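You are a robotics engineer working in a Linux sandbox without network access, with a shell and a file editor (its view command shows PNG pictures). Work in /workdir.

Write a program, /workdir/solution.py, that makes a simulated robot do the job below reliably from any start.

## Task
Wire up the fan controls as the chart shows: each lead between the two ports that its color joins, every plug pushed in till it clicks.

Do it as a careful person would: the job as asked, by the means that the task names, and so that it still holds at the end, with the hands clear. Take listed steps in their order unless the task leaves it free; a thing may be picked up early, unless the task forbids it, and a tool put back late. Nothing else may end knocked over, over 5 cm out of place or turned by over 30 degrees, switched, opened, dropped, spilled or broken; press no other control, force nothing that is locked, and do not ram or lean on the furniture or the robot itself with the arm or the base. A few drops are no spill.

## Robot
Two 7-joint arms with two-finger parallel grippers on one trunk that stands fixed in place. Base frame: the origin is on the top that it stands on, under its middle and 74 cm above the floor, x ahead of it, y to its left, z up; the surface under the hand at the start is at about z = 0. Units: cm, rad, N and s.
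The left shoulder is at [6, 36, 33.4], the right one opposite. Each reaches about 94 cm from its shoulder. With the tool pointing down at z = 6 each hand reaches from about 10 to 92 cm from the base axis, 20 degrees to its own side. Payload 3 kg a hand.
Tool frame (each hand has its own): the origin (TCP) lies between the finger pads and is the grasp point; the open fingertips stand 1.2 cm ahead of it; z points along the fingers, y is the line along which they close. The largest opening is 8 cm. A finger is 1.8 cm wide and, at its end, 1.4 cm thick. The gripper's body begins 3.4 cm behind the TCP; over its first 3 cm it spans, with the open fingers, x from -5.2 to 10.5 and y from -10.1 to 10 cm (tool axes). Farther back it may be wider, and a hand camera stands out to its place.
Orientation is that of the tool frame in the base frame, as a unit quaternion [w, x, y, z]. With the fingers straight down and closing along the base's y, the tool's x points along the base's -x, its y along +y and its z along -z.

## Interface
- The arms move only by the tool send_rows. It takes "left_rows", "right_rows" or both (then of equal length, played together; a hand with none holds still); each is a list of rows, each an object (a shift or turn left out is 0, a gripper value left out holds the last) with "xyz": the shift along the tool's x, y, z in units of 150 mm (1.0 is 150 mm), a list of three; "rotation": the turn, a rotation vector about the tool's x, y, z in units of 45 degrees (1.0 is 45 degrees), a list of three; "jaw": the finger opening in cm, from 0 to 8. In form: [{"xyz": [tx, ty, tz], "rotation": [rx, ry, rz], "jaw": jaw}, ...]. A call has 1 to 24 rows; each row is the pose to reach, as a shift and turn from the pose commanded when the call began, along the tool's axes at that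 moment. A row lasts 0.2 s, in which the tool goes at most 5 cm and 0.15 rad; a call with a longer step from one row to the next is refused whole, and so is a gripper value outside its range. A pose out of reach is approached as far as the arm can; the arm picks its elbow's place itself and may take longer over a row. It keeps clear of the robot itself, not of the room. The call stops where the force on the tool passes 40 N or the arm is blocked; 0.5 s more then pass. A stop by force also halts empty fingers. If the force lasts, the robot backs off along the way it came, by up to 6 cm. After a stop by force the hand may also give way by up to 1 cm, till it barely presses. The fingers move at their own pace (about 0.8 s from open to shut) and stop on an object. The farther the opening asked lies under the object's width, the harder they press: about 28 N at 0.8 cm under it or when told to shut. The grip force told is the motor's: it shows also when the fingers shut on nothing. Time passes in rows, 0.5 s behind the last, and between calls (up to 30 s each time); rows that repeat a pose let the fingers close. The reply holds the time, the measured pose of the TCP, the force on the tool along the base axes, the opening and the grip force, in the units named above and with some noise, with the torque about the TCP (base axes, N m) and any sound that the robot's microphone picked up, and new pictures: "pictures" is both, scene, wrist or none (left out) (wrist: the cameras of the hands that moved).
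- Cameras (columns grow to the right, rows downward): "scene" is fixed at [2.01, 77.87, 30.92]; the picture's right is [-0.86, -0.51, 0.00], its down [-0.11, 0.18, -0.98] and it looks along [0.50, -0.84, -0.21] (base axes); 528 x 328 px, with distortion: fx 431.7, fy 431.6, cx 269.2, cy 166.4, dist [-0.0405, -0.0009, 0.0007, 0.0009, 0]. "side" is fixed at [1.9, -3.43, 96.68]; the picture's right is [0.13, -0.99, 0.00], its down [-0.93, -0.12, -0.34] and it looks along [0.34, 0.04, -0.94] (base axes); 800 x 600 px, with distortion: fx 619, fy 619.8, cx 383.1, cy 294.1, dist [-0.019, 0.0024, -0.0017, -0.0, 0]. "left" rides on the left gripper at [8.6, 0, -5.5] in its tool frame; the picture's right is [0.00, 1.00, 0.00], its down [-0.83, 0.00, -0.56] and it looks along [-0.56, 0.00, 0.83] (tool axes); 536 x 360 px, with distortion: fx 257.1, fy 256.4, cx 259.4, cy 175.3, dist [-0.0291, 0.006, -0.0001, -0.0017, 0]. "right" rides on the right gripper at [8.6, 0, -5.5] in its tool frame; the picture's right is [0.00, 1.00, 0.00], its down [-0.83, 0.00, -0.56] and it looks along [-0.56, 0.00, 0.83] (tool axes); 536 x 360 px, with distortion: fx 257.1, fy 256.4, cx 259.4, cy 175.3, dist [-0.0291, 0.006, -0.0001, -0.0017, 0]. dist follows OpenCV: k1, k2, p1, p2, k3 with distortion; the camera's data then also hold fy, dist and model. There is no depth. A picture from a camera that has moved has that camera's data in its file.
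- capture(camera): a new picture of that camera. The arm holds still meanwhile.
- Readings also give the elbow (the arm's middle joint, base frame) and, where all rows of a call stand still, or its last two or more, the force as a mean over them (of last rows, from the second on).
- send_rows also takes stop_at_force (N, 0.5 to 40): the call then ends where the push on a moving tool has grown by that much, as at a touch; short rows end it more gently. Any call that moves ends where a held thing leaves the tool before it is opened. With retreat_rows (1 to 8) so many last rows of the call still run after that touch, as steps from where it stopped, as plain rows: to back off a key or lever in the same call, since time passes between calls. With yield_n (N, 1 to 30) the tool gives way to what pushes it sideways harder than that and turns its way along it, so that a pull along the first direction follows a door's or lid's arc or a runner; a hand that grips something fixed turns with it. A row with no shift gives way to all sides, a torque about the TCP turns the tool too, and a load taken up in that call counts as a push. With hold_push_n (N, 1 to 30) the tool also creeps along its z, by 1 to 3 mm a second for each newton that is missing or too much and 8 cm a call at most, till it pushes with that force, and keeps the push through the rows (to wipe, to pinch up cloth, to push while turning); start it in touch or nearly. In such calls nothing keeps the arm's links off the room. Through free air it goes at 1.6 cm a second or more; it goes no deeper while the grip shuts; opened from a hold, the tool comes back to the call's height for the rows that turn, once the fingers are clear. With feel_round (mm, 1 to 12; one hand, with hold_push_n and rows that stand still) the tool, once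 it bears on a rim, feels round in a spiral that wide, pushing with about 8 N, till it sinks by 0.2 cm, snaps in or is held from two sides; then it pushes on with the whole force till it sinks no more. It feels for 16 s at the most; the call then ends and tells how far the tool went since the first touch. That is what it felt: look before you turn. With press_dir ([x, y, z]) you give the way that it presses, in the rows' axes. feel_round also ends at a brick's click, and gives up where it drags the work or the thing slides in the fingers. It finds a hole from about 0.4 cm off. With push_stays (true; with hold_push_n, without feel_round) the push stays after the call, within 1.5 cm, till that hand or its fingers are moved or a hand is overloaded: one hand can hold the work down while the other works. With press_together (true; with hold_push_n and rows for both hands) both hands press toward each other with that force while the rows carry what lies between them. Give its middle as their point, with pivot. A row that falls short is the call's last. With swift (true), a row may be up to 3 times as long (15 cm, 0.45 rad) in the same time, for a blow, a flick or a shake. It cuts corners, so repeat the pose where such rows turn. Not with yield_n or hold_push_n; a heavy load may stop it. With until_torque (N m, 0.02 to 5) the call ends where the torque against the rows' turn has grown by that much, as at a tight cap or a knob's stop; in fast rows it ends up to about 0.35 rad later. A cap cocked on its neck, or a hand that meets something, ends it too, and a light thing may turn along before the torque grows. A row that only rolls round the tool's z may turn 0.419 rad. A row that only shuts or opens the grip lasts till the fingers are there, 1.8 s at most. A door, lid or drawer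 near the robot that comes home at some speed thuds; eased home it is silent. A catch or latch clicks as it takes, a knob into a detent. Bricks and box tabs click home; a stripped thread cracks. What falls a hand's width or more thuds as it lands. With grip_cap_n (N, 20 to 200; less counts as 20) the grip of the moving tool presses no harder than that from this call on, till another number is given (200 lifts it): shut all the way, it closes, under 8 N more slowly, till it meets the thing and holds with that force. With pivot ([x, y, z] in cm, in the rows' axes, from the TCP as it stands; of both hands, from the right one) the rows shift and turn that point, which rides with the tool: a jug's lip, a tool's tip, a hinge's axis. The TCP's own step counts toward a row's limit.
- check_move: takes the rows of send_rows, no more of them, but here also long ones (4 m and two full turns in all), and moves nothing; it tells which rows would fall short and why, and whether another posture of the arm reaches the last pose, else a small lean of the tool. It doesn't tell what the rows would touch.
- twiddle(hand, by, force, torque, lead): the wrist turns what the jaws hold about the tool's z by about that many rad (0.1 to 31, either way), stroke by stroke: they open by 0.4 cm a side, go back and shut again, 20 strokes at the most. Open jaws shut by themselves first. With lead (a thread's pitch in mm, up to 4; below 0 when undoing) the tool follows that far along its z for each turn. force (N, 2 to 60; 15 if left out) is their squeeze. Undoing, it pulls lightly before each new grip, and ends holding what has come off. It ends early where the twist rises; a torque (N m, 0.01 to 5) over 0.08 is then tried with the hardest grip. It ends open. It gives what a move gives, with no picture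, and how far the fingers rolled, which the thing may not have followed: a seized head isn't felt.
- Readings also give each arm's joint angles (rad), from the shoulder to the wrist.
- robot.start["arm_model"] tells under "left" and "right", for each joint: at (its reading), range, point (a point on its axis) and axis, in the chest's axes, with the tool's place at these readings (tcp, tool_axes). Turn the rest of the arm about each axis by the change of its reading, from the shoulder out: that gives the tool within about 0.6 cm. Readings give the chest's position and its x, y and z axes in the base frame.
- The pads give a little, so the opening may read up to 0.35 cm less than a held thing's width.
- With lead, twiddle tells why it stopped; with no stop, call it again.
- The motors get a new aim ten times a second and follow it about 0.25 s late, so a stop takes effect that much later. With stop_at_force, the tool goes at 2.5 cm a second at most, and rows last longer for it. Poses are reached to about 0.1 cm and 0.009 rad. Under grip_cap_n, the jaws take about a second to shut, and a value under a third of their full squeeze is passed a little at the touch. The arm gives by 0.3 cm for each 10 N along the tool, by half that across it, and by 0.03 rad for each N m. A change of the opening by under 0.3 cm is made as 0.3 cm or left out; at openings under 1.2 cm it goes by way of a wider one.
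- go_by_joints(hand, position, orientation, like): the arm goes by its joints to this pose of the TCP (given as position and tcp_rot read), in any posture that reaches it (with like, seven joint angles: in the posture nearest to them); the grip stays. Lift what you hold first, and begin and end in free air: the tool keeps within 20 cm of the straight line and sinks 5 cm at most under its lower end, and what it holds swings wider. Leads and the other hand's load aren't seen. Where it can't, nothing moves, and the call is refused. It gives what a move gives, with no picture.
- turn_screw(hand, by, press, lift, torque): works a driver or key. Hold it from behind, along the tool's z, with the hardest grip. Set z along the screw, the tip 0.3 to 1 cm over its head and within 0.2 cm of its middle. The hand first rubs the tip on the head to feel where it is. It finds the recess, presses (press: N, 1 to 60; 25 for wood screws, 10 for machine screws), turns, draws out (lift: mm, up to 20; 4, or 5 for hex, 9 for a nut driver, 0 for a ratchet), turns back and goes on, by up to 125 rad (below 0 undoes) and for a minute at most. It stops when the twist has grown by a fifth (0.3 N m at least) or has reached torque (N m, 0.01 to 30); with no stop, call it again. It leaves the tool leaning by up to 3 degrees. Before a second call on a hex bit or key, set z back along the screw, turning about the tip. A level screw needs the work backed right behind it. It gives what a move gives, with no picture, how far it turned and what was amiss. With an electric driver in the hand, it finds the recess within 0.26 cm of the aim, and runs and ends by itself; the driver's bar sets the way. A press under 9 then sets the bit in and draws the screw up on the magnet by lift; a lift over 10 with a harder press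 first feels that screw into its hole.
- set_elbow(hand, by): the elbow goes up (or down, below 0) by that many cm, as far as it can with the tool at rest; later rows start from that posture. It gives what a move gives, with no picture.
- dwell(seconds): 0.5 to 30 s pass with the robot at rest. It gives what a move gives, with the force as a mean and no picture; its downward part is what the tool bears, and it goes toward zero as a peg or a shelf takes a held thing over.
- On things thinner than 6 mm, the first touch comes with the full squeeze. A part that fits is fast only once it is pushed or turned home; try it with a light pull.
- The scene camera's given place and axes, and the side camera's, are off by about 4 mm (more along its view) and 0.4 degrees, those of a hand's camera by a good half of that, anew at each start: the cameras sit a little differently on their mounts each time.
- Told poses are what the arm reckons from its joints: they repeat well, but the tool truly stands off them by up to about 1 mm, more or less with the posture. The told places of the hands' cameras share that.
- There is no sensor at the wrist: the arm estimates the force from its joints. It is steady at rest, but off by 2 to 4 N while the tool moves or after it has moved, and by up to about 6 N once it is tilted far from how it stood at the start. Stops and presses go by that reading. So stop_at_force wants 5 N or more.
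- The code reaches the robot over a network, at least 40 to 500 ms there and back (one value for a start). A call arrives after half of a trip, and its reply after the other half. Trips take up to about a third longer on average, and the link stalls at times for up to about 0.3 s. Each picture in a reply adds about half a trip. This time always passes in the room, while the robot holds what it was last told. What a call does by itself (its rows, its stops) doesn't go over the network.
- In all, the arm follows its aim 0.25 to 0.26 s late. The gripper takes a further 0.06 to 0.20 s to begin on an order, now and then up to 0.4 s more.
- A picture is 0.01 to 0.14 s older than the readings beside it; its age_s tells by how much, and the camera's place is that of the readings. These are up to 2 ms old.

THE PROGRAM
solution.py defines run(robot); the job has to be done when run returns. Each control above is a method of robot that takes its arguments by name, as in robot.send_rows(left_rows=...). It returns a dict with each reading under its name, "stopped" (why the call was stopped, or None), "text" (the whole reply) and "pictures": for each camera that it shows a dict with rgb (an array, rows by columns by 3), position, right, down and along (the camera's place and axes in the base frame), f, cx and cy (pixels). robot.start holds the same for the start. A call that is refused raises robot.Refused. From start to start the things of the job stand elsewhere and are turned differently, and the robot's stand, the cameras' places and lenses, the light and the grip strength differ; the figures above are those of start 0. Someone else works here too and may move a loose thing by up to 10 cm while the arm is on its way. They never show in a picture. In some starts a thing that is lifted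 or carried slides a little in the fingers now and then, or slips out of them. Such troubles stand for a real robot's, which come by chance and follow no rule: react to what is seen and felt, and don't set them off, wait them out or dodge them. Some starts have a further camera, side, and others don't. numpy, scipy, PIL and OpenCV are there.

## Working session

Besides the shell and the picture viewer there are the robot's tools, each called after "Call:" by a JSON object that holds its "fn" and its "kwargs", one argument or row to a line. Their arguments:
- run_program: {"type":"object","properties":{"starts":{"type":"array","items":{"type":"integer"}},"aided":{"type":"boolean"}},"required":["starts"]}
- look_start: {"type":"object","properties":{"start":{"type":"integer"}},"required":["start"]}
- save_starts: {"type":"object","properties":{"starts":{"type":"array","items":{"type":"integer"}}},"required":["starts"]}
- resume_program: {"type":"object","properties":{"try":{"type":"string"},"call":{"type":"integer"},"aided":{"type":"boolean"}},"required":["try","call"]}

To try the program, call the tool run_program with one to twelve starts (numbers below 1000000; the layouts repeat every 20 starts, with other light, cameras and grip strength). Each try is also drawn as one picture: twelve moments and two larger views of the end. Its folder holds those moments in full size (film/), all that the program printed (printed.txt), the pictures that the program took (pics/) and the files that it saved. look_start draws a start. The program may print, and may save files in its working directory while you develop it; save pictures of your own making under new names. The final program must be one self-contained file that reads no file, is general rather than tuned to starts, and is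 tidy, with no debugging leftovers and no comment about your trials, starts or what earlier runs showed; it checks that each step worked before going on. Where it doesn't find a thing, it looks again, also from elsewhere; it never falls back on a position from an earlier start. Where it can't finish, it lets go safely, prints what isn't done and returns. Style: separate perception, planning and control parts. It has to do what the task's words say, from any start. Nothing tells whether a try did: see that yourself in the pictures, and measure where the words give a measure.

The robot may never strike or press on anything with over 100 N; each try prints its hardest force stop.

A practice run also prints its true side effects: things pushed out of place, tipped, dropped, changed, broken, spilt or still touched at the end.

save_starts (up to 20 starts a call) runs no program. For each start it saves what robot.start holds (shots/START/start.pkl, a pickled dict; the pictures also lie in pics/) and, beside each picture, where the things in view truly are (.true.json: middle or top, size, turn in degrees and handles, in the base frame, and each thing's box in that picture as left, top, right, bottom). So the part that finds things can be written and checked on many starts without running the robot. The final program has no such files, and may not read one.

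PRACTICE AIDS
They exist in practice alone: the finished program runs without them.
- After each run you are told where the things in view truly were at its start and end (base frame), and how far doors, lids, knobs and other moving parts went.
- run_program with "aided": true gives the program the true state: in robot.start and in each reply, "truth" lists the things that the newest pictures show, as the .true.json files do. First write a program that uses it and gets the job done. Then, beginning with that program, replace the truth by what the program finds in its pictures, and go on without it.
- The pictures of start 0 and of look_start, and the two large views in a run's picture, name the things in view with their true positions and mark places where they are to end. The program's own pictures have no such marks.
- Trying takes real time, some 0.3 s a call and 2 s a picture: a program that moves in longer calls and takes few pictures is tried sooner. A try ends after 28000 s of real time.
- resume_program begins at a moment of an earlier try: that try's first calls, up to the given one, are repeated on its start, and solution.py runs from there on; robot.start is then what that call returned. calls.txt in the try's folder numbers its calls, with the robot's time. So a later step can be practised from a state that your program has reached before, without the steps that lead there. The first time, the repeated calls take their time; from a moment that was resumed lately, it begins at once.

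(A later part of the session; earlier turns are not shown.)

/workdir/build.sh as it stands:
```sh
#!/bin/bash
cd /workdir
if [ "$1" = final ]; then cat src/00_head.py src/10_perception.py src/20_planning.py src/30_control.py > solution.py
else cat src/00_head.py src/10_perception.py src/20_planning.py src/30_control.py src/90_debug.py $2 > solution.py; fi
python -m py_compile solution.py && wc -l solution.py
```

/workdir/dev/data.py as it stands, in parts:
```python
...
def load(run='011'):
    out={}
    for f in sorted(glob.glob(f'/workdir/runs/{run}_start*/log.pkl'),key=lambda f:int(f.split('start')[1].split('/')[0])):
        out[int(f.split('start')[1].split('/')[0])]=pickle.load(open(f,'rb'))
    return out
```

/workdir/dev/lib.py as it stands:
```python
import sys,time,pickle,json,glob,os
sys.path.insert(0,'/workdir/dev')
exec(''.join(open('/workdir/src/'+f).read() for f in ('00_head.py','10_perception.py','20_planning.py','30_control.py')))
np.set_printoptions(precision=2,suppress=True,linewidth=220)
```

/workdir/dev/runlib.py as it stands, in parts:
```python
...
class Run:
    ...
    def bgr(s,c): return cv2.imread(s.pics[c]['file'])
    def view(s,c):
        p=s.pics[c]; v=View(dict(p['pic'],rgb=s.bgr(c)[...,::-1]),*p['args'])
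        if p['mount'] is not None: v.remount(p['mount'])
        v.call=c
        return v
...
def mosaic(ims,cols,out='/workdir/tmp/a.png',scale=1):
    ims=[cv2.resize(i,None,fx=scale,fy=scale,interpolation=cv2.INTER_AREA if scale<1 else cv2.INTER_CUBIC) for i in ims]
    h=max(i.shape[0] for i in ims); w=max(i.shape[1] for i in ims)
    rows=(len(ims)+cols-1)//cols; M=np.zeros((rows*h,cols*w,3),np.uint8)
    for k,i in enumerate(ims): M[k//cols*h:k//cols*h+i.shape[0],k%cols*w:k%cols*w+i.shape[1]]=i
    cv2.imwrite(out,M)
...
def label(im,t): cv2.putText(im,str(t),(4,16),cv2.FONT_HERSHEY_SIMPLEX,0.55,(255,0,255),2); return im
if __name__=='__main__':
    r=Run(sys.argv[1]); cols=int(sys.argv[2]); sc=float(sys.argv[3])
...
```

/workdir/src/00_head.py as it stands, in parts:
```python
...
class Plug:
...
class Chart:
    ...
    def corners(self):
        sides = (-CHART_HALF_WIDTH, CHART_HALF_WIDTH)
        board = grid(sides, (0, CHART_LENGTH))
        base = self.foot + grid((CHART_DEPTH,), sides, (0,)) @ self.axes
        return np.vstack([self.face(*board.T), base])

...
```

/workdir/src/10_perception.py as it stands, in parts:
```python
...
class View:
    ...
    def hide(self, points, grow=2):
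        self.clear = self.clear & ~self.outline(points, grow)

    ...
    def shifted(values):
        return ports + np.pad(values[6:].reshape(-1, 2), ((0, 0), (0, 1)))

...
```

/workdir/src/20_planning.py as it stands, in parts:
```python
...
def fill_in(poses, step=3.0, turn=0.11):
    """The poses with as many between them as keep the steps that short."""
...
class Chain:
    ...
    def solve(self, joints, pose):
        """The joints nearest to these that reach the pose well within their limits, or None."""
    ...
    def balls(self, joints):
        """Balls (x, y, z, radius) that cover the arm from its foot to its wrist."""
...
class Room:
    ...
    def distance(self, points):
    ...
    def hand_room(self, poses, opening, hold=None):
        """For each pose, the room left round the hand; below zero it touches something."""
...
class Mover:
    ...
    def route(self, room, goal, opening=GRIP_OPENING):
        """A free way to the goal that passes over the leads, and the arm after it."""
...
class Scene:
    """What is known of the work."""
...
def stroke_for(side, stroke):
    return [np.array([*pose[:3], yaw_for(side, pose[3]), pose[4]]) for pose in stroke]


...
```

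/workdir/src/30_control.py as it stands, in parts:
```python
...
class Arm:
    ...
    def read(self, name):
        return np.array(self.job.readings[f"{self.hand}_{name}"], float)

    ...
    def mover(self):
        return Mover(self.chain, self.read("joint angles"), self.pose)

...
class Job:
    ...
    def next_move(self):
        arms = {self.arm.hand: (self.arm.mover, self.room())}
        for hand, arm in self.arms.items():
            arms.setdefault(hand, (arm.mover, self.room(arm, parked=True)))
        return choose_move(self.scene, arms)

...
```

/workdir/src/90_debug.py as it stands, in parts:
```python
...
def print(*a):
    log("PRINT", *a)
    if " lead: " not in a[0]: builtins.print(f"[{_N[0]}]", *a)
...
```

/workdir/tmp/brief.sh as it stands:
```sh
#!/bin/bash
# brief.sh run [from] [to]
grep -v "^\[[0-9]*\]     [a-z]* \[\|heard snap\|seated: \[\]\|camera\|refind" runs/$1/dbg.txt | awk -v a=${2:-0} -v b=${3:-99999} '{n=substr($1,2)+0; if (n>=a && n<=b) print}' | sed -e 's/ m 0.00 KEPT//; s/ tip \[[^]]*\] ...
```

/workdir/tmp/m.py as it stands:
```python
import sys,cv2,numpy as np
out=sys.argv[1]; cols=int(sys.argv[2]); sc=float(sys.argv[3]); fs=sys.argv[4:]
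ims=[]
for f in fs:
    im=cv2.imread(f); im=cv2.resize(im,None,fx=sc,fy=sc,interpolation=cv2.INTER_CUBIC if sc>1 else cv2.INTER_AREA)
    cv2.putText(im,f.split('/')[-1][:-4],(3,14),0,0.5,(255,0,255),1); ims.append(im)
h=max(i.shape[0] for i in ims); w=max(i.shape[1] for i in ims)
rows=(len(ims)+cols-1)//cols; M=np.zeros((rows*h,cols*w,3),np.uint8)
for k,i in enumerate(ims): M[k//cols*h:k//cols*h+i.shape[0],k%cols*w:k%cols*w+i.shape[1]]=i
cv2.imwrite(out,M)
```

View /workdir/runs/014_start12/film.png

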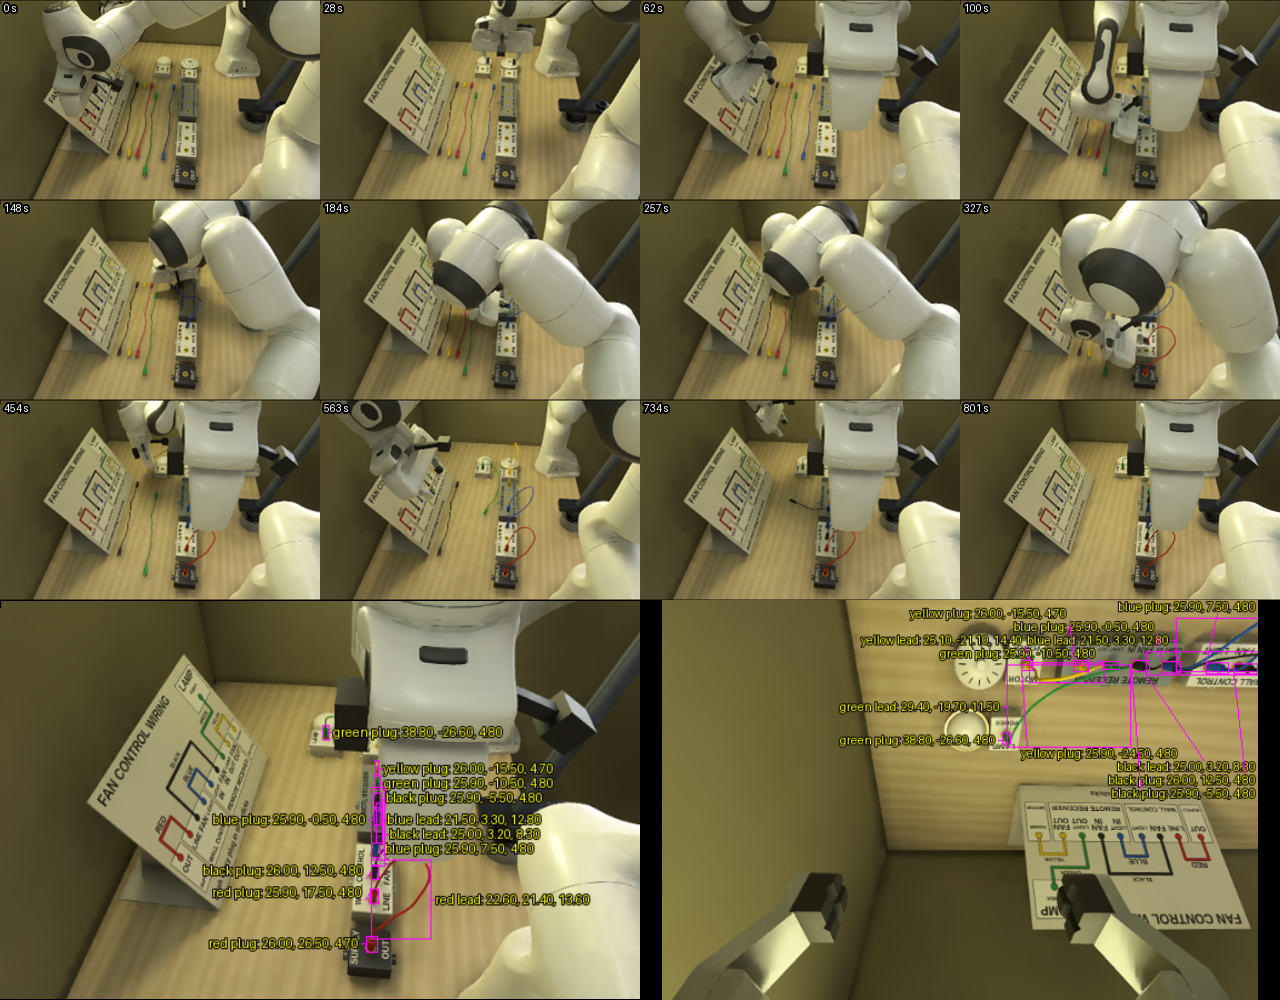

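```bash
cd /workdir && for s in 17 8; do echo "== $s"; tmp/brief.sh 014_start$s | grep -v "hold\|SURVEY\|hole\|press True\|seated" ; done; echo == 4; tmp/brief.sh 014_start4 | grep -v "hold\|SURVEY\|hole\|press True\|seated"
```

```text
== 17
[36] MOVE right cost 0.5 red [42.99 21.62 0.57] yaw 88 dip -0 m 0.90 -> port 1 towards [37.4 -5.4 0. ] by None
[61] press False at [26.93 17.61] grip 27.7: 1.33/-2 1.23/-1 1.11/1 1.02/3 0.95/5 0.85/6 0.81/9 0.71/12 0.69/14
[81] MOVE left cost -1.6 red [38.15 -5.53 0.84] yaw -49 dip 18 m 0.90 -> port 0 towards [26.19 17.51 6.8 ] by None
[99] press False at [26.5 26.51] grip 27.8: 1.43/7 1.43/13
[103] press False at [26.62 26.54] grip 28.3: 1.44/6 1.44/13
[123] MOVE left cost 0.9 yellow [ 49.99 -24.11 0.67] yaw -84 dip 3 m 0.85 -> port 8 towards [38.4 -2.07 0. ] by None
[145] press False at [ 26.64 -24.18] grip 27.6: 1.45/3 1.24/4 1.14/5 1.06/7 0.98/9 0.92/12 0.91/13
[156] press False at [ 26.66 -24.12] grip 28.0: 1.36/1 1.26/1 1.13/4 1.00/6 0.96/8 0.91/10 0.83/13 0.74/17 0.73/18
[162] press False at [ 26.41 -24.31] grip 27.6: 1.22/2 1.19/6 1.19/9 1.19/15
[179] PRINT yellow lead: the left arm was held up: it fell short
[185] MOVE right cost -1.6 yellow [39.64 -3.79 0.46] yaw 34 dip 6 m 0.80 -> port 7 towards [ 26.15 -24.44 6.8 ] by None
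[221] MOVE left cost 2.7 black [ 46.91 -17.18 0.39] yaw -80 dip -6 m 0.75 -> push [-2.71 -0.47] [-170.07 0. ]
[237] MOVE left cost 0.5 black [ 44.5 -17.49 0.45] yaw -83 dip -8 m 0.83 -> port 5 towards [43.08 13.6 0. ] by None
[271] MOVE left cost -1.6 black [42.52 14.89 0.28] yaw 25 dip -2 m 0.74 -> port 2 towards [26.17 -5.49 6.8 ] by None
[298] heard None stopped stopped in row 11 (left hand): the force on the tool passed its limit at 58 N 
[298] PRINT black lead: the left arm was held up: stopped in row 11 (left hand): the force on the tool passed its limit at 58 N 
[305] MOVE right cost 4.7 green [38.48 22.02 0.46] yaw 88 dip 4 m 0.90 -> port 6 towards [ 37.06 -14.31 0. ] by None
[341] MOVE right cost 2.3 blue [35.24 21.28 0.49] yaw 89 dip 6 m 0.85 -> push [ 4.25 -0.06] [-0.78 0. ]
[353] MOVE right cost 0.9 blue [39.42 20.89 0.51] yaw 80 dip 5 m 0.84 -> port 3 towards [ 34.12 -14.93 0. ] by None
[388] MOVE left cost 4.4 green [ 36.31 -15.85 0.61] yaw -74 dip 3 m 0.88 -> push [4.08 1.17] [196.04 0. ]
[395] PRINT green lead: the fingers came down on something
[404] MOVE left cost 5.0 blue [ 34.66 -14.33 0.48] yaw -86 dip 9 m 0.87 -> push [6.24 0.41] [183.76 0. ]
[418] MOVE left cost 0.3 blue [ 40.7 -14.71 0.38] yaw -34 dip -1 m 0.87 -> port 4 towards [26.18 7.5 6.8 ] by None
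[451] MOVE left cost -1.6 green [ 43.39 -15.17 0.42] yaw -56 dip 1 m 0.89 -> port 9 towards [ 26.17 -10.48 6.8 ] by None
[481] PRINT green lead: the left arm was held up: it fell short
[489] PRINT All five leads are plugged in.
[489] END [('blu', [26.0, 7.5, 4.7]), ('blu', [26.0, -0.6, 4.7]), ('gre', [26.0, -10.5, 4.7]), ('gre', [38.8, -26.5, 4.7]), ('red', [26.0, 17.5, 4.8]), ('red', [26.0, 26.5, 4.8]), ('yel', [25.9, -15.5, 4.8]), (
== 8
[36] MOVE right cost 0.5 red [42.68 19.3 0.54] yaw 90 dip 1 m 0.90 -> port 1 towards [37.05 -5.3 0. ] by None
[73] MOVE left cost -1.8 red [39.24 -6. 0.73] yaw -39 dip 14 m 0.90 -> port 0 towards [26.06 17.7 6.8 ] by None
[108] MOVE left cost 0.7 blue [ 35.07 -14.84 0.44] yaw -90 dip 8 m 0.86 -> port 4 towards [34.79 21.45 0. ] by None
[144] MOVE left cost 0.9 yellow [ 49.19 -24.22 0.68] yaw -84 dip -0 m 0.84 -> port 7 towards [41.06 5.28 0. ] by None
[145] PRINT yellow lead: the left arm was held up: it fell short
[151] MOVE left cost 1.3 black [ 53.13 -23.7 0.55] yaw -82 dip 6 m 0.75 -> port 5 towards [46.61 9.77 0. ] by None
[184] MOVE left cost 2.4 yellow [ 49. -24.26 0.54] yaw -85 dip -3 m 0.84 -> port 7 towards [40.96 5.36 0. ] by None
[185] PRINT yellow lead: the left arm was held up: it fell short
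[191] MOVE left cost 2.8 yellow [ 48.99 -24.25 0.63] yaw -85 dip -2 m 0.84 -> push [2.74 0.26] [5.42 0. ]
[203] MOVE left cost 3.7 green [ 38.53 -14.44 0.43] yaw -89 dip 3 m 0.92 -> port 6 towards [38. 10.5 0. ] by [ 37.13 -21.49 0. ]
[239] MOVE right cost 0.3 blue [36.77 23.04 0.55] yaw 57 dip 6 m 0.87 -> push [ 2.31 -1.49] [147.12 0. ]
[255] MOVE right cost -1.8 blue [39.2 21.96 0.54] yaw 37 dip 5 m 0.86 -> port 3 towards [26.05 -0.31 6.8 ] by None
[274] press False at [26.74 7.52] grip 29.4: 1.36/2 1.20/2 1.05/1 1.05/5 1.05/12
[281] press False at [26.93 7.62] grip 28.7: 1.32/0 1.17/1 1.06/1 1.05/4 1.05/11
[303] MOVE right cost -1.4 black [48.26 10.73 0.53] yaw 13 dip 6 m 0.72 -> port 2 towards [26.05 -5.31 6.8 ] by None
[331] heard None stopped stopped in row 9 (right hand): the force on the tool passed its limit at 55 N 
[331] PRINT black lead: the right arm was held up: stopped in row 9 (right hand): the force on the tool passed its limit at 55 N 
[333] heard None stopped stopped in row 4 (right hand): the force on the tool passed its limit at 54 N 
[333] PRINT Stopped: the right arm was held up: stopped in row 4 (right hand): the force on the tool passed its limit at 54 N 
[337] PRINT Not plugged in: receiver FAN OUT, motor POWER, lamp POWER
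[337] END [('blu', [25.9, 7.5, 4.8]), ('blu', [25.9, -0.5, 4.8]), ('gre', [39.6, 12.9, 0.7]), ('gre', [26.0, -10.5, 4.7]), ('red', [26.0, 17.5, 4.7]), ('red', [26.0, 26.5, 4.7]), ('yel', [45.5, 11.9, 0.7]), ('y
== 4
[36] MOVE right cost 0.2 red [36.6 24.64 0.65] yaw 96 dip 3 m 0.91 -> port 1 towards [37.46 -4.94 0. ] by None
[67] PRINT red lead: the right arm was held up: it fell short
[73] MOVE left cost 0.8 yellow [ 47.17 -26.37 0.26] yaw -86 dip -2 m 0.84 -> port 8 towards [38.73 -2.24 0. ] by None
[112] MOVE left cost -1.0 red [37.86 -5.35 0.47] yaw -52 dip 8 m 0.77 -> port 0 towards [25.81 17.74 6.8 ] by None
[122] heard thud stopped 
[130] press False at [26.44 26.61] grip 29.2: 1.33/-0 1.22/-0 1.17/4 1.17/9
[136] press False at [26.68 26.57] grip 29.5: 1.40/-0 1.29/0 1.15/4 1.15/10
[142] press False at [26.27 26.57] grip 29.2: 1.35/-0 1.26/0 1.16/4 1.16/10
[148] press False at [26.49 26.77] grip 29.1: 1.39/-0 1.24/0 1.17/4 1.17/10
[154] press False at [26.39 26.4 ] grip 28.4: 1.40/-0 1.27/-0 1.16/2 1.16/10
[160] press False at [26.9 26.53] grip 28.3: 1.33/-0 1.18/0 1.15/5 1.15/10
[168] press False at [25.88 26.56] grip 28.9: 1.42/1 1.25/1 1.11/1 1.01/4 0.89/4 0.89/10
[173] press False at [27.24 26.61] grip 29.5: 1.44/0 1.34/3 1.34/10
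[178] press False at [25.88 26.56] grip 29.1: 1.40/0 1.32/5 1.32/9
[179] PRINT red lead: the plug didn't click
[187] MOVE right cost 0.8 green [ 34.55 -12.79 0.65] yaw -62 dip 16 m 0.89 -> port 9 towards [35.55 -0.95 0. ] by None
[208] press False at [ 39.18 -26.27] grip 29.2: 1.38/2 1.17/2 1.14/6 1.14/10 1.14/18
[214] press False at [ 39.42 -26.27] grip 28.6: 1.32/2 1.21/2 1.16/6 1.16/15
[224] press False at [ 38.99 -26.4 ] grip 28.8: 1.41/1 1.25/2 1.15/3 0.99/5 0.91/7 0.83/11 0.78/15 0.76/16
[229] press False at [ 39.11 -25.95] grip 28.8: 1.28/1 1.19/2 1.17/10
[250] MOVE left cost -1.7 red [35.24 -7.7 0.44] yaw -124 dip -3 m 0.70 -> port 0 towards [25.81 17.74 6.8 ] by None
[264] heard thud stopped 
[288] MOVE right cost -0.6 yellow [33.01 2.83 0.66] yaw 91 dip 6 m 0.86 -> port 7 towards [ 25.89 -24.27 6.8 ] by None
[323] MOVE right cost 2.9 black [48.55 24.88 0.61] yaw 89 dip -1 m 0.83 -> push [-6.25 0.09] [359.19 0. ]
[335] MOVE right cost 0.6 black [42.27 24.39 0.57] yaw 104 dip 1 m 0.85 -> port 2 towards [42.61 -6.43 0. ] by None
[368] PRINT black lead: the right arm was held up: it fell short
[374] MOVE left cost -1.6 black [43.5 -3.46 0.35] yaw -92 dip 1 m 0.79 -> port 5 towards [25.81 12.74 6.8 ] by None
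[412] MOVE left cost 2.7 blue [32.14 19.04 0.52] yaw 97 dip 6 m 0.88 -> push [8.19 0.97] [ 6.75 15. ]
[414] heard None stopped stopped in row 3 (left hand): the force on the tool passed its limit at 85 N 
[414] PRINT blue lead: the left arm was held up: stopped in row 3 (left hand): the force on the tool passed its limit at 85 N 
[422] MOVE left cost 3.7 blue [32.15 19.02 0.53] yaw 97 dip 7 m 0.87 -> push [8.19 1. ] [ 6.95 15. ]
[424] heard None stopped stopped in row 3 (left hand): the force on the tool passed its limit at 81 N 
[424] PRINT blue lead: the left arm was held up: stopped in row 3 (left hand): the force on the tool passed its limit at 81 N 
[432] MOVE left cost 4.6 blue [32.16 19.02 0.56] yaw 97 dip 8 m 0.87 -> push [6.2 0.78] [ 7.18 15. ]
[434] heard None stopped stopped in row 3 (left hand): the force on the tool passed its limit at 44 N 
[434] PRINT blue lead: the left arm was held up: stopped in row 3 (left hand): the force on the tool passed its limit at 44 N 
[442] MOVE left cost 5.8 blue [32.13 19.07 0.47] yaw 97 dip 4 m 0.86 -> push [8.2 0.94] [ 6.54 15. ]
[444] heard None stopped stopped in row 3 (left hand): the force on the tool passed its limit at 75 N 
[444] PRINT blue lead: the left arm was held up: stopped in row 3 (left hand): the force on the tool passed its limit at 75 N 
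[452] MOVE left cost 6.7 blue [32.15 19.02 0.55] yaw 97 dip 6 m 0.88 -> push [8.19 0.99] [ 6.91 15. ]
[454] heard None stopped stopped in row 3 (left hand): the force on the tool passed its limit at 57 N 
[454] PRINT blue lead: the left arm was held up: stopped in row 3 (left hand): the force on the tool passed its limit at 57 N 
[462] MOVE left cost 7.8 blue [32.13 19.07 0.47] yaw 97 dip 6 m 0.87 -> push [8.19 1. ] [ 6.97 15. ]
[464] heard None stopped stopped in row 3 (left hand): the force on the tool passed its limit at 40 N 
[464] PRINT blue lead: the left arm was held up: stopped in row 3 (left hand): the force on the tool passed its limit at 40 N 
[472] MOVE left cost 8.8 blue [32.12 19.04 0.49] yaw 97 dip 5 m 0.87 -> push [8.19 0.95] [ 6.65 15. ]
[474] heard None stopped stopped in row 3 (left hand): the force on the tool passed its limit at 60 N 
[474] PRINT blue lead: the left arm was held up: stopped in row 3 (left hand): the force on the tool passed its limit at 60 N 
[482] MOVE left cost 9.8 blue [32.14 19.03 0.51] yaw 97 dip 6 m 0.87 -> push [8.19 0.99] [ 6.88 15. ]
[484] heard None stopped stopped in row 3 (left hand): the force on the tool passed its limit at 40 N 
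[484] PRINT blue lead: the left arm was held up: stopped in row 3 (left hand): the force on the tool passed its limit at 40 N 
[492] MOVE left cost 10.8 blue [32.13 19.04 0.51] yaw 97 dip 7 m 0.87 -> push [8.19 1.01] [ 7.02 15. ]
[494] heard None stopped stopped in row 3 (left hand): the force on the tool passed its limit at 41 N 
[494] PRINT blue lead: the left arm was held up: stopped in row 3 (left hand): the force on the tool passed its limit at 41 N 
[502] MOVE left cost 11.7 blue [32.15 19.03 0.55] yaw 97 dip 7 m 0.88 -> push [8.19 0.99] [ 6.92 15. ]
[504] heard None stopped stopped in row 3 (left hand): the force on the tool passed its limit at 86 N 
[504] PRINT blue lead: the left arm was held up: stopped in row 3 (left hand): the force on the tool passed its limit at 86 N 
[512] MOVE left cost 12.7 blue [32.14 19.04 0.5 ] yaw 97 dip 4 m 0.87 -> push [8.2 0.94] [ 6.55 15. ]
[514] heard None stopped stopped in row 3 (left hand): the force on the tool passed its limit at 77 N 
[514] PRINT blue lead: the left arm was held up: stopped in row 3 (left hand): the force on the tool passed its limit at 77 N 
[522] MOVE left cost 13.8 blue [32.13 19.02 0.53] yaw 97 dip 6 m 0.87 -> push [8.19 0.99] [ 6.89 15. ]
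[524] heard None stopped stopped in row 3 (left hand): the force on the tool passed its limit at 80 N 
[524] PRINT blue lead: the left arm was held up: stopped in row 3 (left hand): the force on the tool passed its limit at 80 N 
[532] MOVE left cost 14.8 blue [32.12 19.03 0.5 ] yaw 97 dip 6 m 0.88 -> push [8.19 0.98] [ 6.82 15. ]
[534] heard None stopped stopped in row 3 (left hand): the force on the tool passed its limit at 50 N 
[534] PRINT blue lead: the left arm was held up: stopped in row 3 (left hand): the force on the tool passed its limit at 50 N 
[542] MOVE left cost 15.8 blue [32.13 19.03 0.53] yaw 97 dip 6 m 0.87 -> push [8.19 0.98] [ 6.84 15. ]
[544] heard None stopped stopped in row 3 (left hand): the force on the tool passed its limit at 60 N 
[544] PRINT blue lead: the left arm was held up: stopped in row 3 (left hand): the force on the tool passed its limit at 60 N 
[552] MOVE left cost 16.8 blue [32.12 19.04 0.51] yaw 97 dip 5 m 0.89 -> push [8.19 0.98] [ 6.84 15. ]
[554] heard None stopped stopped in row 3 (left hand): the force on the tool passed its limit at 40 N 
[554] PRINT blue lead: the left arm was held up: stopped in row 3 (left hand): the force on the tool passed its limit at 40 N 
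[562] MOVE left cost 17.8 blue [32.12 19. 0.57] yaw 97 dip 6 m 0.89 -> push [8.19 1. ] [ 6.97 15. ]
[564] heard None stopped stopped in row 3 (left hand): the force on the tool passed its limit at 72 N 
[564] PRINT blue lead: the left arm was held up: stopped in row 3 (left hand): the force on the tool passed its limit at 72 N 
[572] MOVE right cost 18.8 blue [32.12 18.98 0.59] yaw 97 dip 7 m 0.88 -> push [8.19 1.02] [ 7.11 15. ]
[576] PRINT blue lead: the right arm was held up: it fell short
[578] PRINT Stopped: the right arm was held up: it fell short
[580] PRINT Not plugged in: wall LIGHT, receiver LIGHT IN, receiver LIGHT OUT
[580] END [('blu', [32.2, 19.0, 0.7]), ('blu', [34.2, -17.3, 0.7]), ('gre', [30.2, -0.3, 0.6]), ('gre', [38.8, -26.5, 4.7]), ('red', [26.0, 17.5, 4.8]), ('red', [26.0, 26.5, 4.8]), ('yel', [25.9, -15.5, 4.8]), 
```

```bash
cd /workdir && tmp/brief.sh 014_start4 400 423 | cut -c1-150; tmp/brief.sh 014_start17 271 300 | cut -c1-200;  tmp/brief.sh 014_start8 303 333 | cut -c1-200; cd dev; python - <<'E'
from runlib import *
ims=[]
for n,cs in (('014_start4',(412,422)),('014_start17',(271,305)),('014_start8',(303,)),('014_start12',(211,))):
    r=Run(n)
    for c in cs:
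        vs=r.states[c]['views']; k=min(vs,key=lambda k:abs(r.pics[k]['pic']['position'][1]-(20 if n in('014_start4','014_start12') else 0)))
        ims.append(label(r.bgr(k),f'{n} {k}'))
mosaic(ims,2,scale=1.15)
E
```

```text
[404] press True at [26.89 -5.45] grip 29.3: 1.41/-1 1.29/-0 1.14/0 1.06/2 0.96/4 0.88/6 0.82/9 0.73/11 0.67/15 0.60/18 0.35/16 0.21/16 0.21/21
[412] SURVEY left t=690 filled [0, 1, 2, 5, 7, 8, 9] views [408, 410, 412]
[412] seated: [('bla', [26.0, -5.5, 4.7], 1)]
[412] MOVE left cost 2.7 blue [32.14 19.04 0.52] yaw 97 dip 6 m 0.88 -> push [8.19 0.97] [ 6.75 15. ]
[414] heard None stopped stopped in row 3 (left hand): the force on the tool passed its limit at 85 N 
[414] PRINT blue lead: the left arm was held up: stopped in row 3 (left hand): the force on the tool passed its limit at 85 N 
[422] SURVEY left t=709 filled [0, 1, 2, 5, 7, 8, 9] views [418, 420, 422]
[422] MOVE left cost 3.7 blue [32.15 19.02 0.53] yaw 97 dip 7 m 0.87 -> push [8.19 1. ] [ 6.95 15. ]
[271] SURVEY left t=405 filled [0, 1, 5, 7, 8] views [267, 269, 271]
[271] seated: [('bla', [26.0, -5.5, 4.7], 1)]
[271] MOVE left cost -1.6 black [42.52 14.89 0.28] yaw 25 dip -2 m 0.74 -> port 2 towards [26.17 -5.49 6.8 ] by None
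[281] hold [-0.34 0. 1.05] th 72 true [-0.33 -0.03 1.06] w 1.18 pose [40.05 13.81 11.51] [23. 15.] dip 33 err [-0. 0.03 0.01] true dip 33
[283] hold [-0.34 0. 1.05] th 72 true [-0.41 0.03 1.05] w 1.18 pose [26.87 12.47 12.61] [ 0. 72.] dip 90 err [-0.03 -0.03 0.07] true dip 89
[283] hole [25.85 12.5 ] shift [-0.34 0. ]
[296] press True at [26.82 12.49] grip 28.3: 1.37/3 1.20/3 1.13/5 0.94/8 0.91/10 0.81/13 0.76/15 0.66/18 0.45/18 0.32/18 0.23/18
[298] heard None stopped stopped in row 11 (left hand): the force on the tool passed its limit at 58 N 
[298] PRINT black lead: the left arm was held up: stopped in row 11 (left hand): the force on the tool passed its limit at 58 N 
[303] SURVEY right t=502 filled [0, 1, 3, 4, 5, 6] views [299, 301, 303]
[303] seated: [('blu', [25.9, 7.5, 4.8], 3), ('red', [26.0, 26.5, 4.7], 1), ('bla', [26.0, -5.4, 4.8], 2)]
[303] MOVE right cost -1.4 black [48.26 10.73 0.53] yaw 13 dip 6 m 0.72 -> port 2 towards [26.05 -5.31 6.8 ] by None
[313] hold [-0.34 -0. 1.06] th 72 true [-0.42 -0.02 0.83] w 1.22 pose [45.61 10.08 11.61] [12. 15.] dip 33 err [-0.13 -0.01 -0.21] true dip 39
[315] hold [-0.34 -0. 1.06] th 72 true [-0.44 -0.01 0.87] w 1.22 pose [26.79 12.7 12.59] [-0. 72.] dip 90 err [-0.22 0.01 0.04] true dip 84
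[315] hole [25.89 12.57] shift [-0.16 -0.13]
[329] press True at [26.82 12.54] grip 28.6: 1.38/2 1.24/2 1.06/2 1.02/5 0.90/6 0.79/9 0.74/10 0.65/12 0.58/15 0.45/15 0.30/15 0.25/19
[331] heard None stopped stopped in row 9 (right hand): the force on the tool passed its limit at 55 N 
[331] PRINT black lead: the right arm was held up: stopped in row 9 (right hand): the force on the tool passed its limit at 55 N 
[333] heard None stopped stopped in row 4 (right hand): the force on the tool passed its limit at 54 N 
[333] PRINT Stopped: the right arm was held up: stopped in row 4 (right hand): the force on the tool passed its limit at 54 N 
```

View /workdir/tmp/a.png

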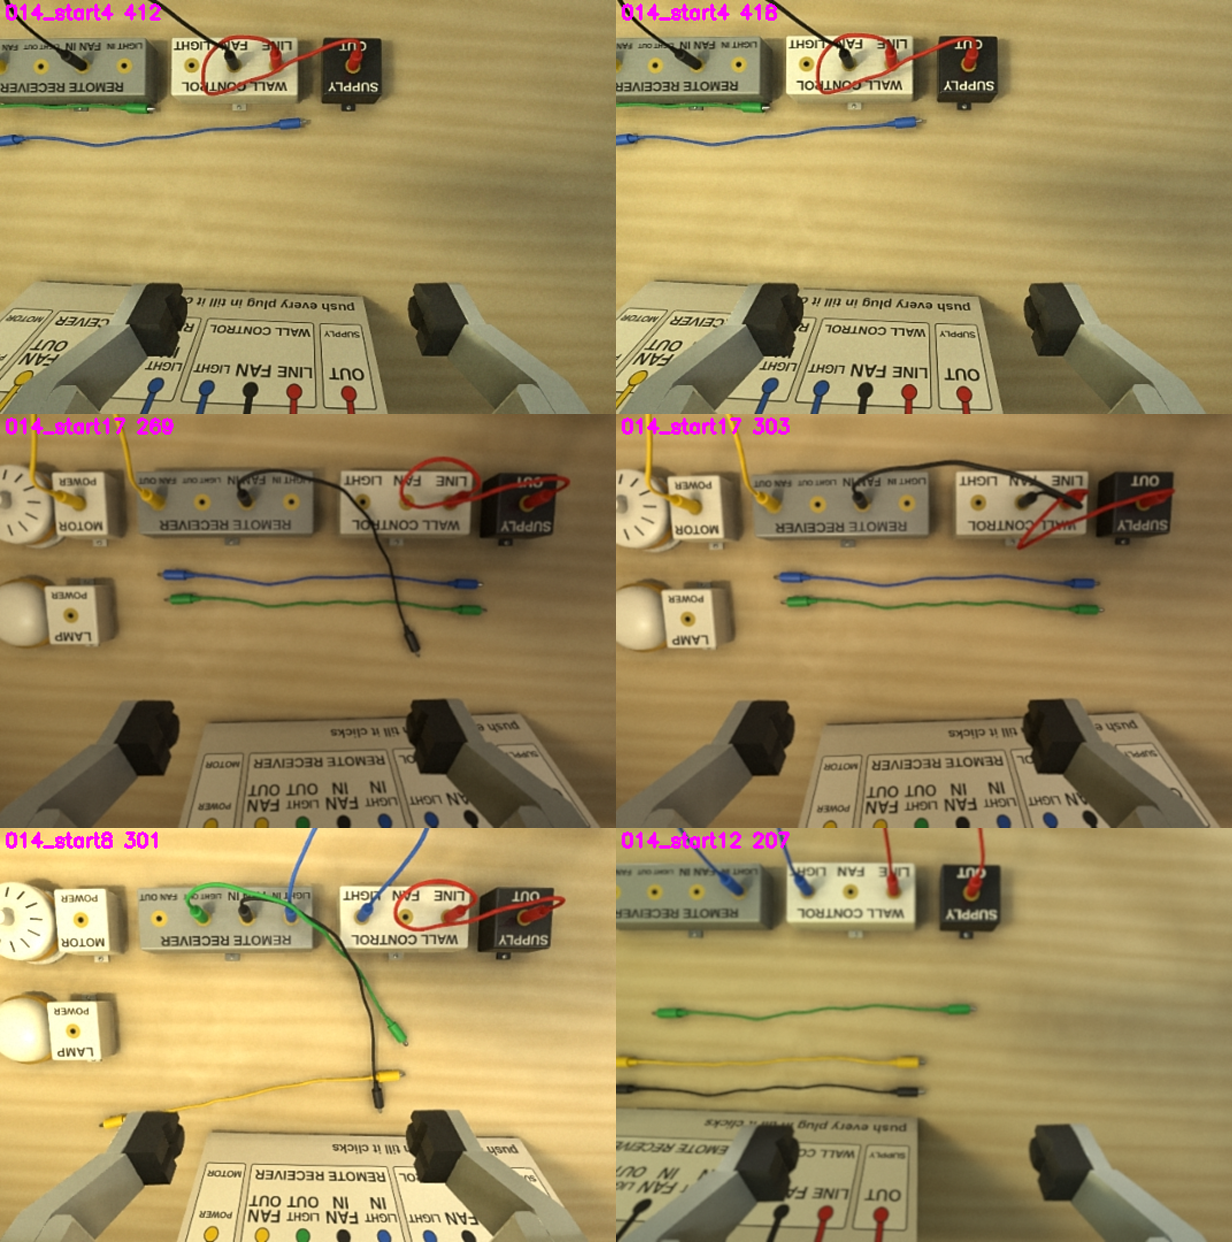

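```bash
cd /workdir/dev && cat >> runlib.py <<'E'
def job_at(r,call,views=True):
    n=int(r.dir.split('start')[1])
    start=r.d.get('start') or pickle.load(open(f'/workdir/shots/{n}/start.pkl','rb'))
    class R: pass
    R.start=start; j=Job(R); st=r.states[call]
    j.readings=dict(start); j.readings.update(st['readings']); j.arm=j.arms[st['hand']]
    j.scene=Scene(st['ports'],st['wiring'],Chart(*st['chart']),set(st['filled']),[Plug(*p) for p in st['plugs']],[],st['setbacks'])
    if views:
        j.scene.views=[r.view(c) for c in st['views']]
        for v in j.scene.views: v.hide(j.scene.chart.corners())
    return j
E
sed -i "s/^if __name__=='__main__':/def main():/" runlib.py; echo "if __name__=='__main__': main()" >> runlib.py
python - <<'E'
from runlib import *
for n,c in (('014_start4',412),('014_start12',211)):
    r=Run(n); j=job_at(r,c); print(j.cameras, j.arm.read('joint angles'))
    m=j.next_move(); st=stroke_for(j.arm.side,m.stroke); print(m.hand,st)
    room=j.room(); path,mv=j.arm.mover.route(room,shifted(st[0],5*Z),0)
    q=j.arm.mover.joints; P=fill_in([j.arm.pose,*path],4,.11)[1:]; print(len(P))
    for i,p in enumerate(list(P)+[st[0]]):
        q=j.arm.chain.solve(q,p)
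        if i>len(P)-6:
            B=j.arm.chain.balls(q); print(i,p,q,room.hand_room(p,0),(room.distance(B[:8,:3])-B[:8,3]))
E
sed -n 413,416p ../runs/014_start4/calls.txt; sed -n 212,216p ../runs/014_start12/calls.txt
```

```text
[array([10.17, 78.14, 39.12,  9.  ]), array([  9.98,   1.51, 100.17,   9.  ])] [0.11 0.06 0.19 2.09 0.15 1.57 0.26]
left [array([30.7 , 18.57,  1.47,  0.12,  0.26]), array([38.89, 19.54,  1.47,  0.12,  0.26])]
10
5 [30.7  18.57 22.09  0.12  0.26] [ 0.23 -0.51  0.32  2.83  0.35  1.05  0.4 ] [9.] [25.17 19.12 16.11 16.02 19.29 19.61 27.41 20.9 ]
6 [30.7  18.57 18.19  0.12  0.26] [ 0.23 -0.4   0.34  2.87  0.37  0.91  0.39] [9.] [25.03 19.07 16.6  16.51 19.52 19.4  26.46 19.7 ]
7 [30.7  18.57 14.28  0.12  0.26] [ 0.23 -0.27  0.37  2.89  0.39  0.75  0.37] [9.] [23.42 19.04 17.28 17.35 20.17 19.75 25.77 18.62]
8 [30.7  18.57 10.38  0.12  0.26] [ 0.22 -0.11  0.38  2.89  0.39  0.59  0.36] [6.03] [19.5  19.02 18.17 18.58 21.36 20.94 25.76 18.17]
9 [30.7  18.57  6.47  0.12  0.26] [0.21 0.06 0.39 2.88 0.37 0.43 0.36] [2.5] [15.58 16.14 19.2  20.21 23.16 23.08 26.77 18.87]
10 [30.7  18.57  1.47  0.12  0.26] [0.22 0.29 0.34 2.83 0.27 0.25 0.4 ] [-0.04] [10.71 11.17 20.66 22.62 26.05 26.68 29.16 21.22]
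[array([29.08, 62.31, 74.34,  9.  ]), array([ 2.55,  0.28, 97.42,  9.  ])] [0.3  0.59 0.6  1.49 0.23 1.38 1.13]
left [array([47.88, 18.88,  1.28,  0.  ,  0.  ]), array([43.63, 18.87,  1.28,  0.  ,  0.  ])]
15
10 [47.88 18.88 22.06  0.    0.  ] [-0.05 -0.13  0.44  2.53  0.09  0.74  0.33] [9.] [28.2  29.36 25.72 23.88 25.32 23.48 26.4  18.46]
11 [47.88 18.88 18.11  0.    0.  ] [-0.06 -0.03  0.46  2.55  0.02  0.62  0.37] [9.] [26.16 27.26 26.67 25.51 27.27 25.63 27.66 19.66]
12 [47.88 18.88 14.17  0.    0.  ] [-0.07  0.08  0.45  2.56 -0.07  0.51  0.44] [9.] [23.97 23.39 27.52 27.19 29.42 28.11 29.35 21.37]
13 [47.88 18.88 10.22  0.    0.  ] [-0.06  0.2   0.41  2.55 -0.2   0.41  0.54] [6.97] [21.51 19.54 27.97 29.03 31.81 30.9  31.35 23.52]
14 [47.88 18.88  6.28  0.    0.  ] [-0.02  0.32  0.34  2.54 -0.33  0.32  0.63] [4.94] [18.15 15.65 24.41 30.56 31.74 33.37 33.14 25.54]
15 [47.88 18.88  1.28  0.    0.  ] [ 0.08  0.47  0.22  2.48 -0.47  0.22  0.74] [2.36] [14.98 11.48 20.14 26.6  28.83 30.12 34.66 27.41]
413 696.0 s send_rows
414 697.4 s send_rows
415 698.7 s send_rows
416 700.9 s send_rows
212 357.5 s send_rows
213 358.8 s send_rows
214 361.6 s send_rows
215 362.5 s send_rows
216 364.9 s send_rows
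```

```bash
cd /workdir && cat > tmp/insp1.py <<'E'
def run(robot):
    j = Job(robot) if "arm_model" in robot.start else None
    builtins.print(j is not None, [k for k in robot.start][:6])
    R = robot.start
    def show(R): builtins.print(R["left_position"], R["left_force"], R["left_ft_torque"], R["left_joint angles"], R["left_elbow"], (R["stopped"] or "")[:90])
    show(R)
    for i in range(14):
        ax = Rotation.from_quat(np.roll(R["left_tcp_rot"], -1)).as_matrix()
        step = 1.0 if R["left_position"][2] > 3 else 0.2
        R = robot.send_rows(left_rows=[{"xyz": list(-step * Z @ ax / 15)}] * 2); show(R)
        if R["stopped"] or np.linalg.norm(R["left_force"]) > 15: break
    for c in ("scene", "side", "left", "right"):
        try: robot.capture(camera=c)
        except Exception as e: pass
E
./build.sh x tmp/insp1.py
```

```text
1549 solution.py
```

Call:
{"fn": "resume_program", "kwargs": {
  "try": "014_start4",
  "call": 413
}}

```text
start 4: the program ran to its end; ended at 701 s after 7 calls; force stops 0; side effects: none; picture: runs/015_start4/film.png
truly, at the start (base frame, cm): blue lead middle [33.4, 1.0, 0.3]; blue plug middle [32.6, 19.1, 0.6], turned -178.0 degrees; blue plug middle [34.3, -17.2, 0.6], turned 3.0 degrees; green lead middle [37.4, -0.9, 0.3]; green plug middle [38.0, 17.3, 0.7], turned -175.0 degrees; green plug middle [37.2, -19.0, 0.6], turned -1.0 degrees; red lead middle [38.7, 6.5, 0.3]; red plug middle [36.8, 24.5, 0.6], turned -175.0 degrees; red plug middle [40.9, -11.6, 0.6], turned 7.0 degrees; yellow lead middle [46.5, -8.5, 0.3]; yellow plug middle [46.0, 9.7, 0.6], turned -179.0 degrees; yellow plug middle [47.3, -26.6, 0.6], turned 3.0 degrees; black lead middle [48.5, 6.5, 0.3]; black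 plug middle [48.8, 24.7, 0.6], turned 179.0 degrees; black plug middle [48.3, -11.7, 0.6], turned 0.0 degrees; wiring chart middle [62.9, 6.8, 13.3], turned -93.0 degrees
truly, at the end (base frame, cm): blue lead middle [33.7, 0.8, 0.3]; blue plug middle [32.2, 19.0, 0.7], turned -175.0 degrees; blue plug middle [34.2, -17.3, 0.7], turned 8.0 degrees; green lead middle [32.1, -16.9, 4.0]; green plug middle [30.2, -0.3, 0.6], turned 177.0 degrees; green plug middle [38.8, -26.5, 4.7], turned 167.0 degrees; red lead middle [27.3, 16.6, 7.1]; red plug middle [26.0, 17.5, 4.8], turned -178.0 degrees; red plug middle [26.0, 26.5, 4.8], turned 28.0 degrees; yellow lead middle [21.8, -18.3, 11.9]; yellow plug middle [25.9, -15.5, 4.8], turned 100.0 degrees; yellow plug middle [26.0, -24.5, 4.7], turned 37.0 degrees; black lead middle [25.3, 2.8, 13.4]; black plug middle [26.1, 12.5, 4.8], turned -71.0 degrees; black plug middle [26.0, -5.5, 4.7], turned 79.0 degrees; wiring chart middle [62.9, 6.8, 13.3], turned -93.0 degrees
True ['stopped', 'text', 'time', 'left_position', 'left_tcp_rot', 'left_force']
[30.6, 18.51, 6.52] [-0.7, 0.4, 0.8] [0.16, -0.08, 0.42] [0.222, 0.063, 0.368, 2.871, 0.358, 0.44, 0.361] [14.8, 31.0, 64.51] 
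[30.63, 18.5, 5.51] [-0.4, -0.5, -0.1] [0.22, 0.05, 0.27] [0.222, 0.108, 0.363, 2.866, 0.349, 0.398, 0.363] [16.19, 30.69, 64.02] 
[30.61, 18.49, 4.47] [0.4, 0.3, 0.0] [0.02, 0.23, 0.19] [0.225, 0.155, 0.356, 2.859, 0.337, 0.361, 0.367] [17.6, 30.38, 63.39] 
[30.66, 18.49, 4.4] [-6.8, 1.1, 30.1] [0.3, 0.56, 0.23] [0.234, 0.161, 0.344, 2.85, 0.312, 0.374, 0.387] [17.71, 30.39, 63.4]
```

```bash
cd /workdir; ls runs/015_start4/pics; python tmp/m.py tmp/a.png 2 1.1 $(ls runs/015_start4/pics/*.png | tail -4)
```

```text
467_scene.json
467_scene.png
468_side.json
468_side.png
469_left.json
469_left.png
470_right.json
470_right.png
```

View /workdir/tmp/a.png

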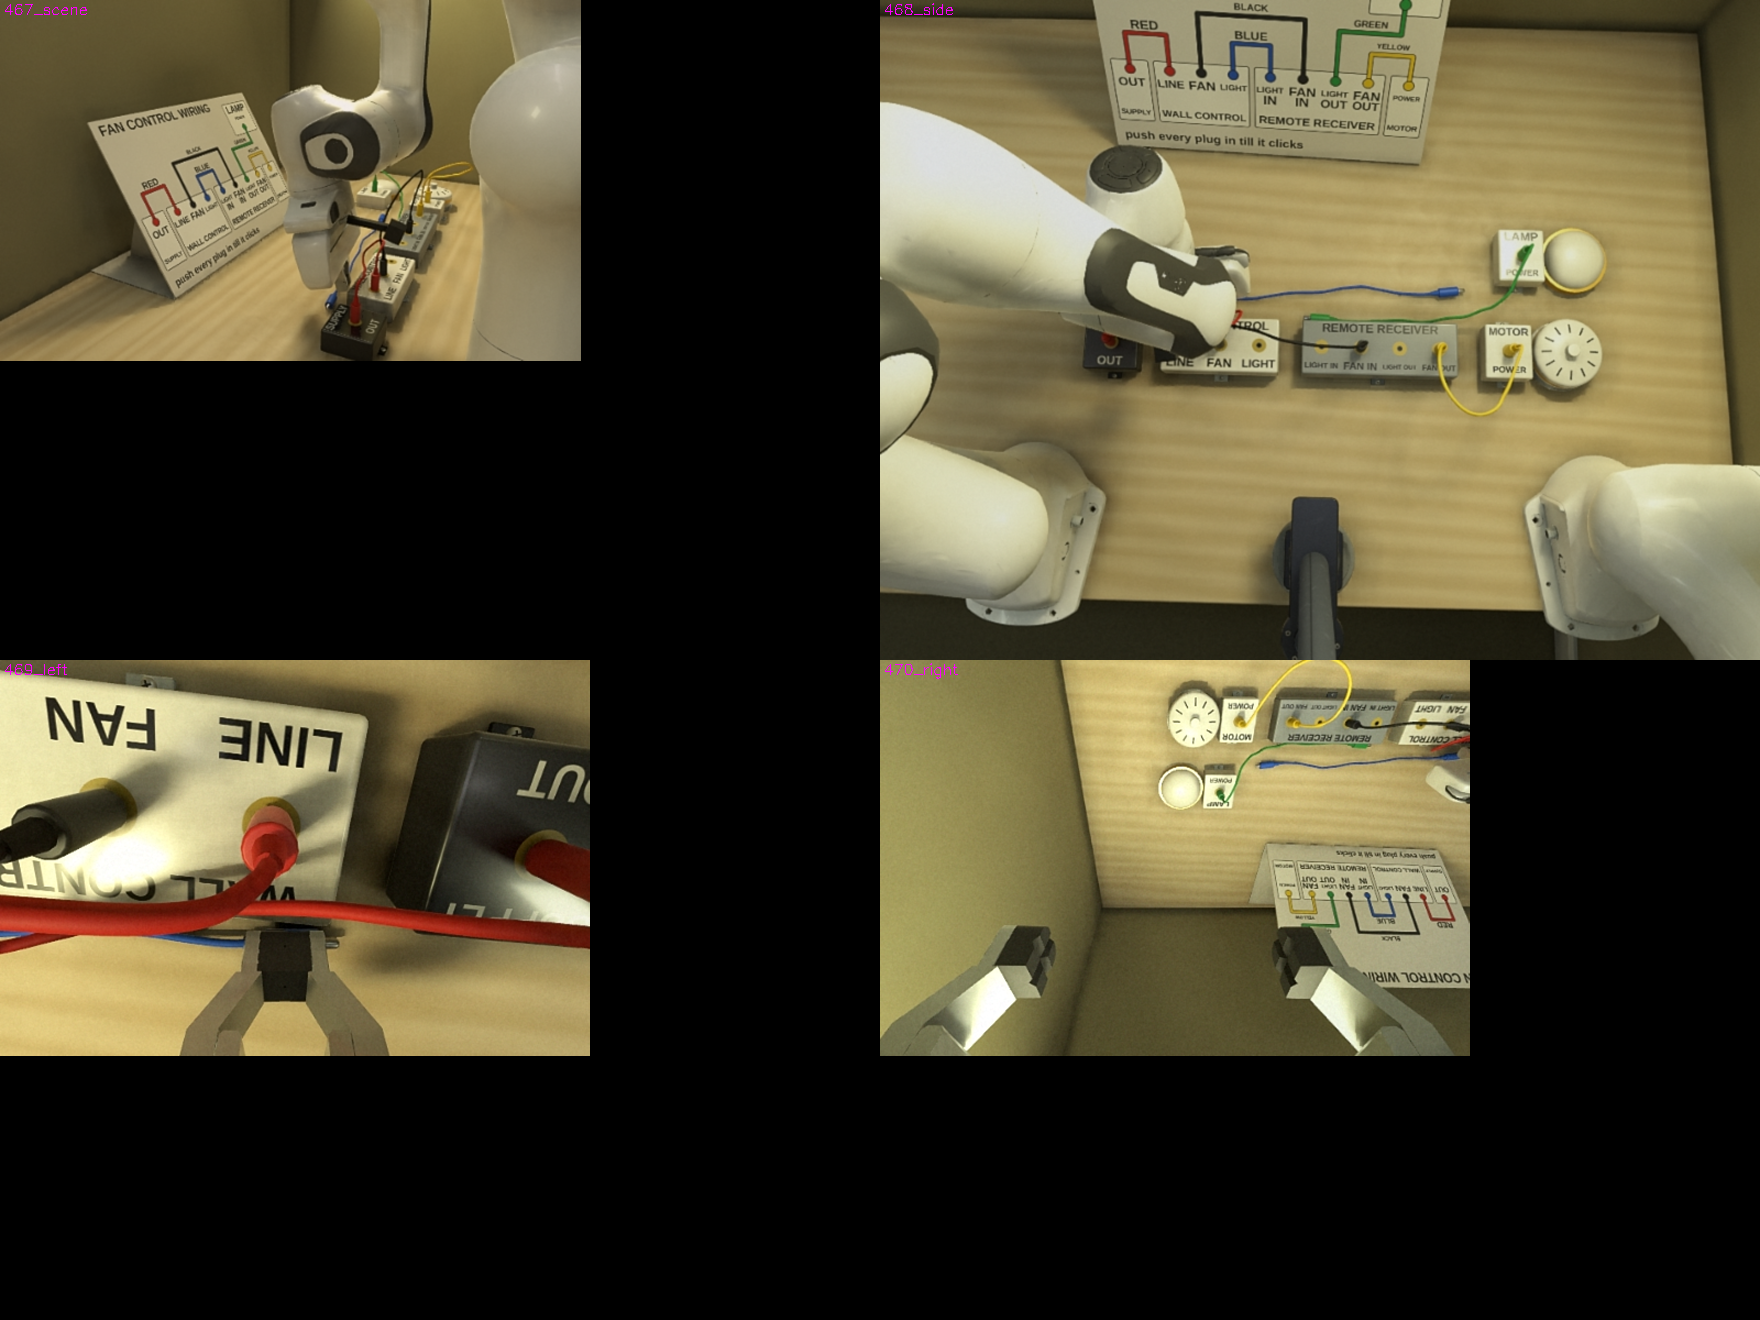

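```bash
cd /workdir/dev && ../tmp/brief.sh 014_start4 36 130 | cut -c1-190 | grep -v "press"; python - <<'E'
from runlib import *
ims=[]
for n,cs in (('014_start17',(283,)),('014_start8',(315,)),('014_start4',(71,110,121,124))):
    r=Run(n)
    for c in cs:
        c=min(r.pics,key=lambda k:abs(k-c))
        ims.append(label(r.bgr(c),f'{n} {c}'))
mosaic(ims,3,scale=0.95)
E
```

```text
grep: runs/014_start4/dbg.txt: No such file or directory
```

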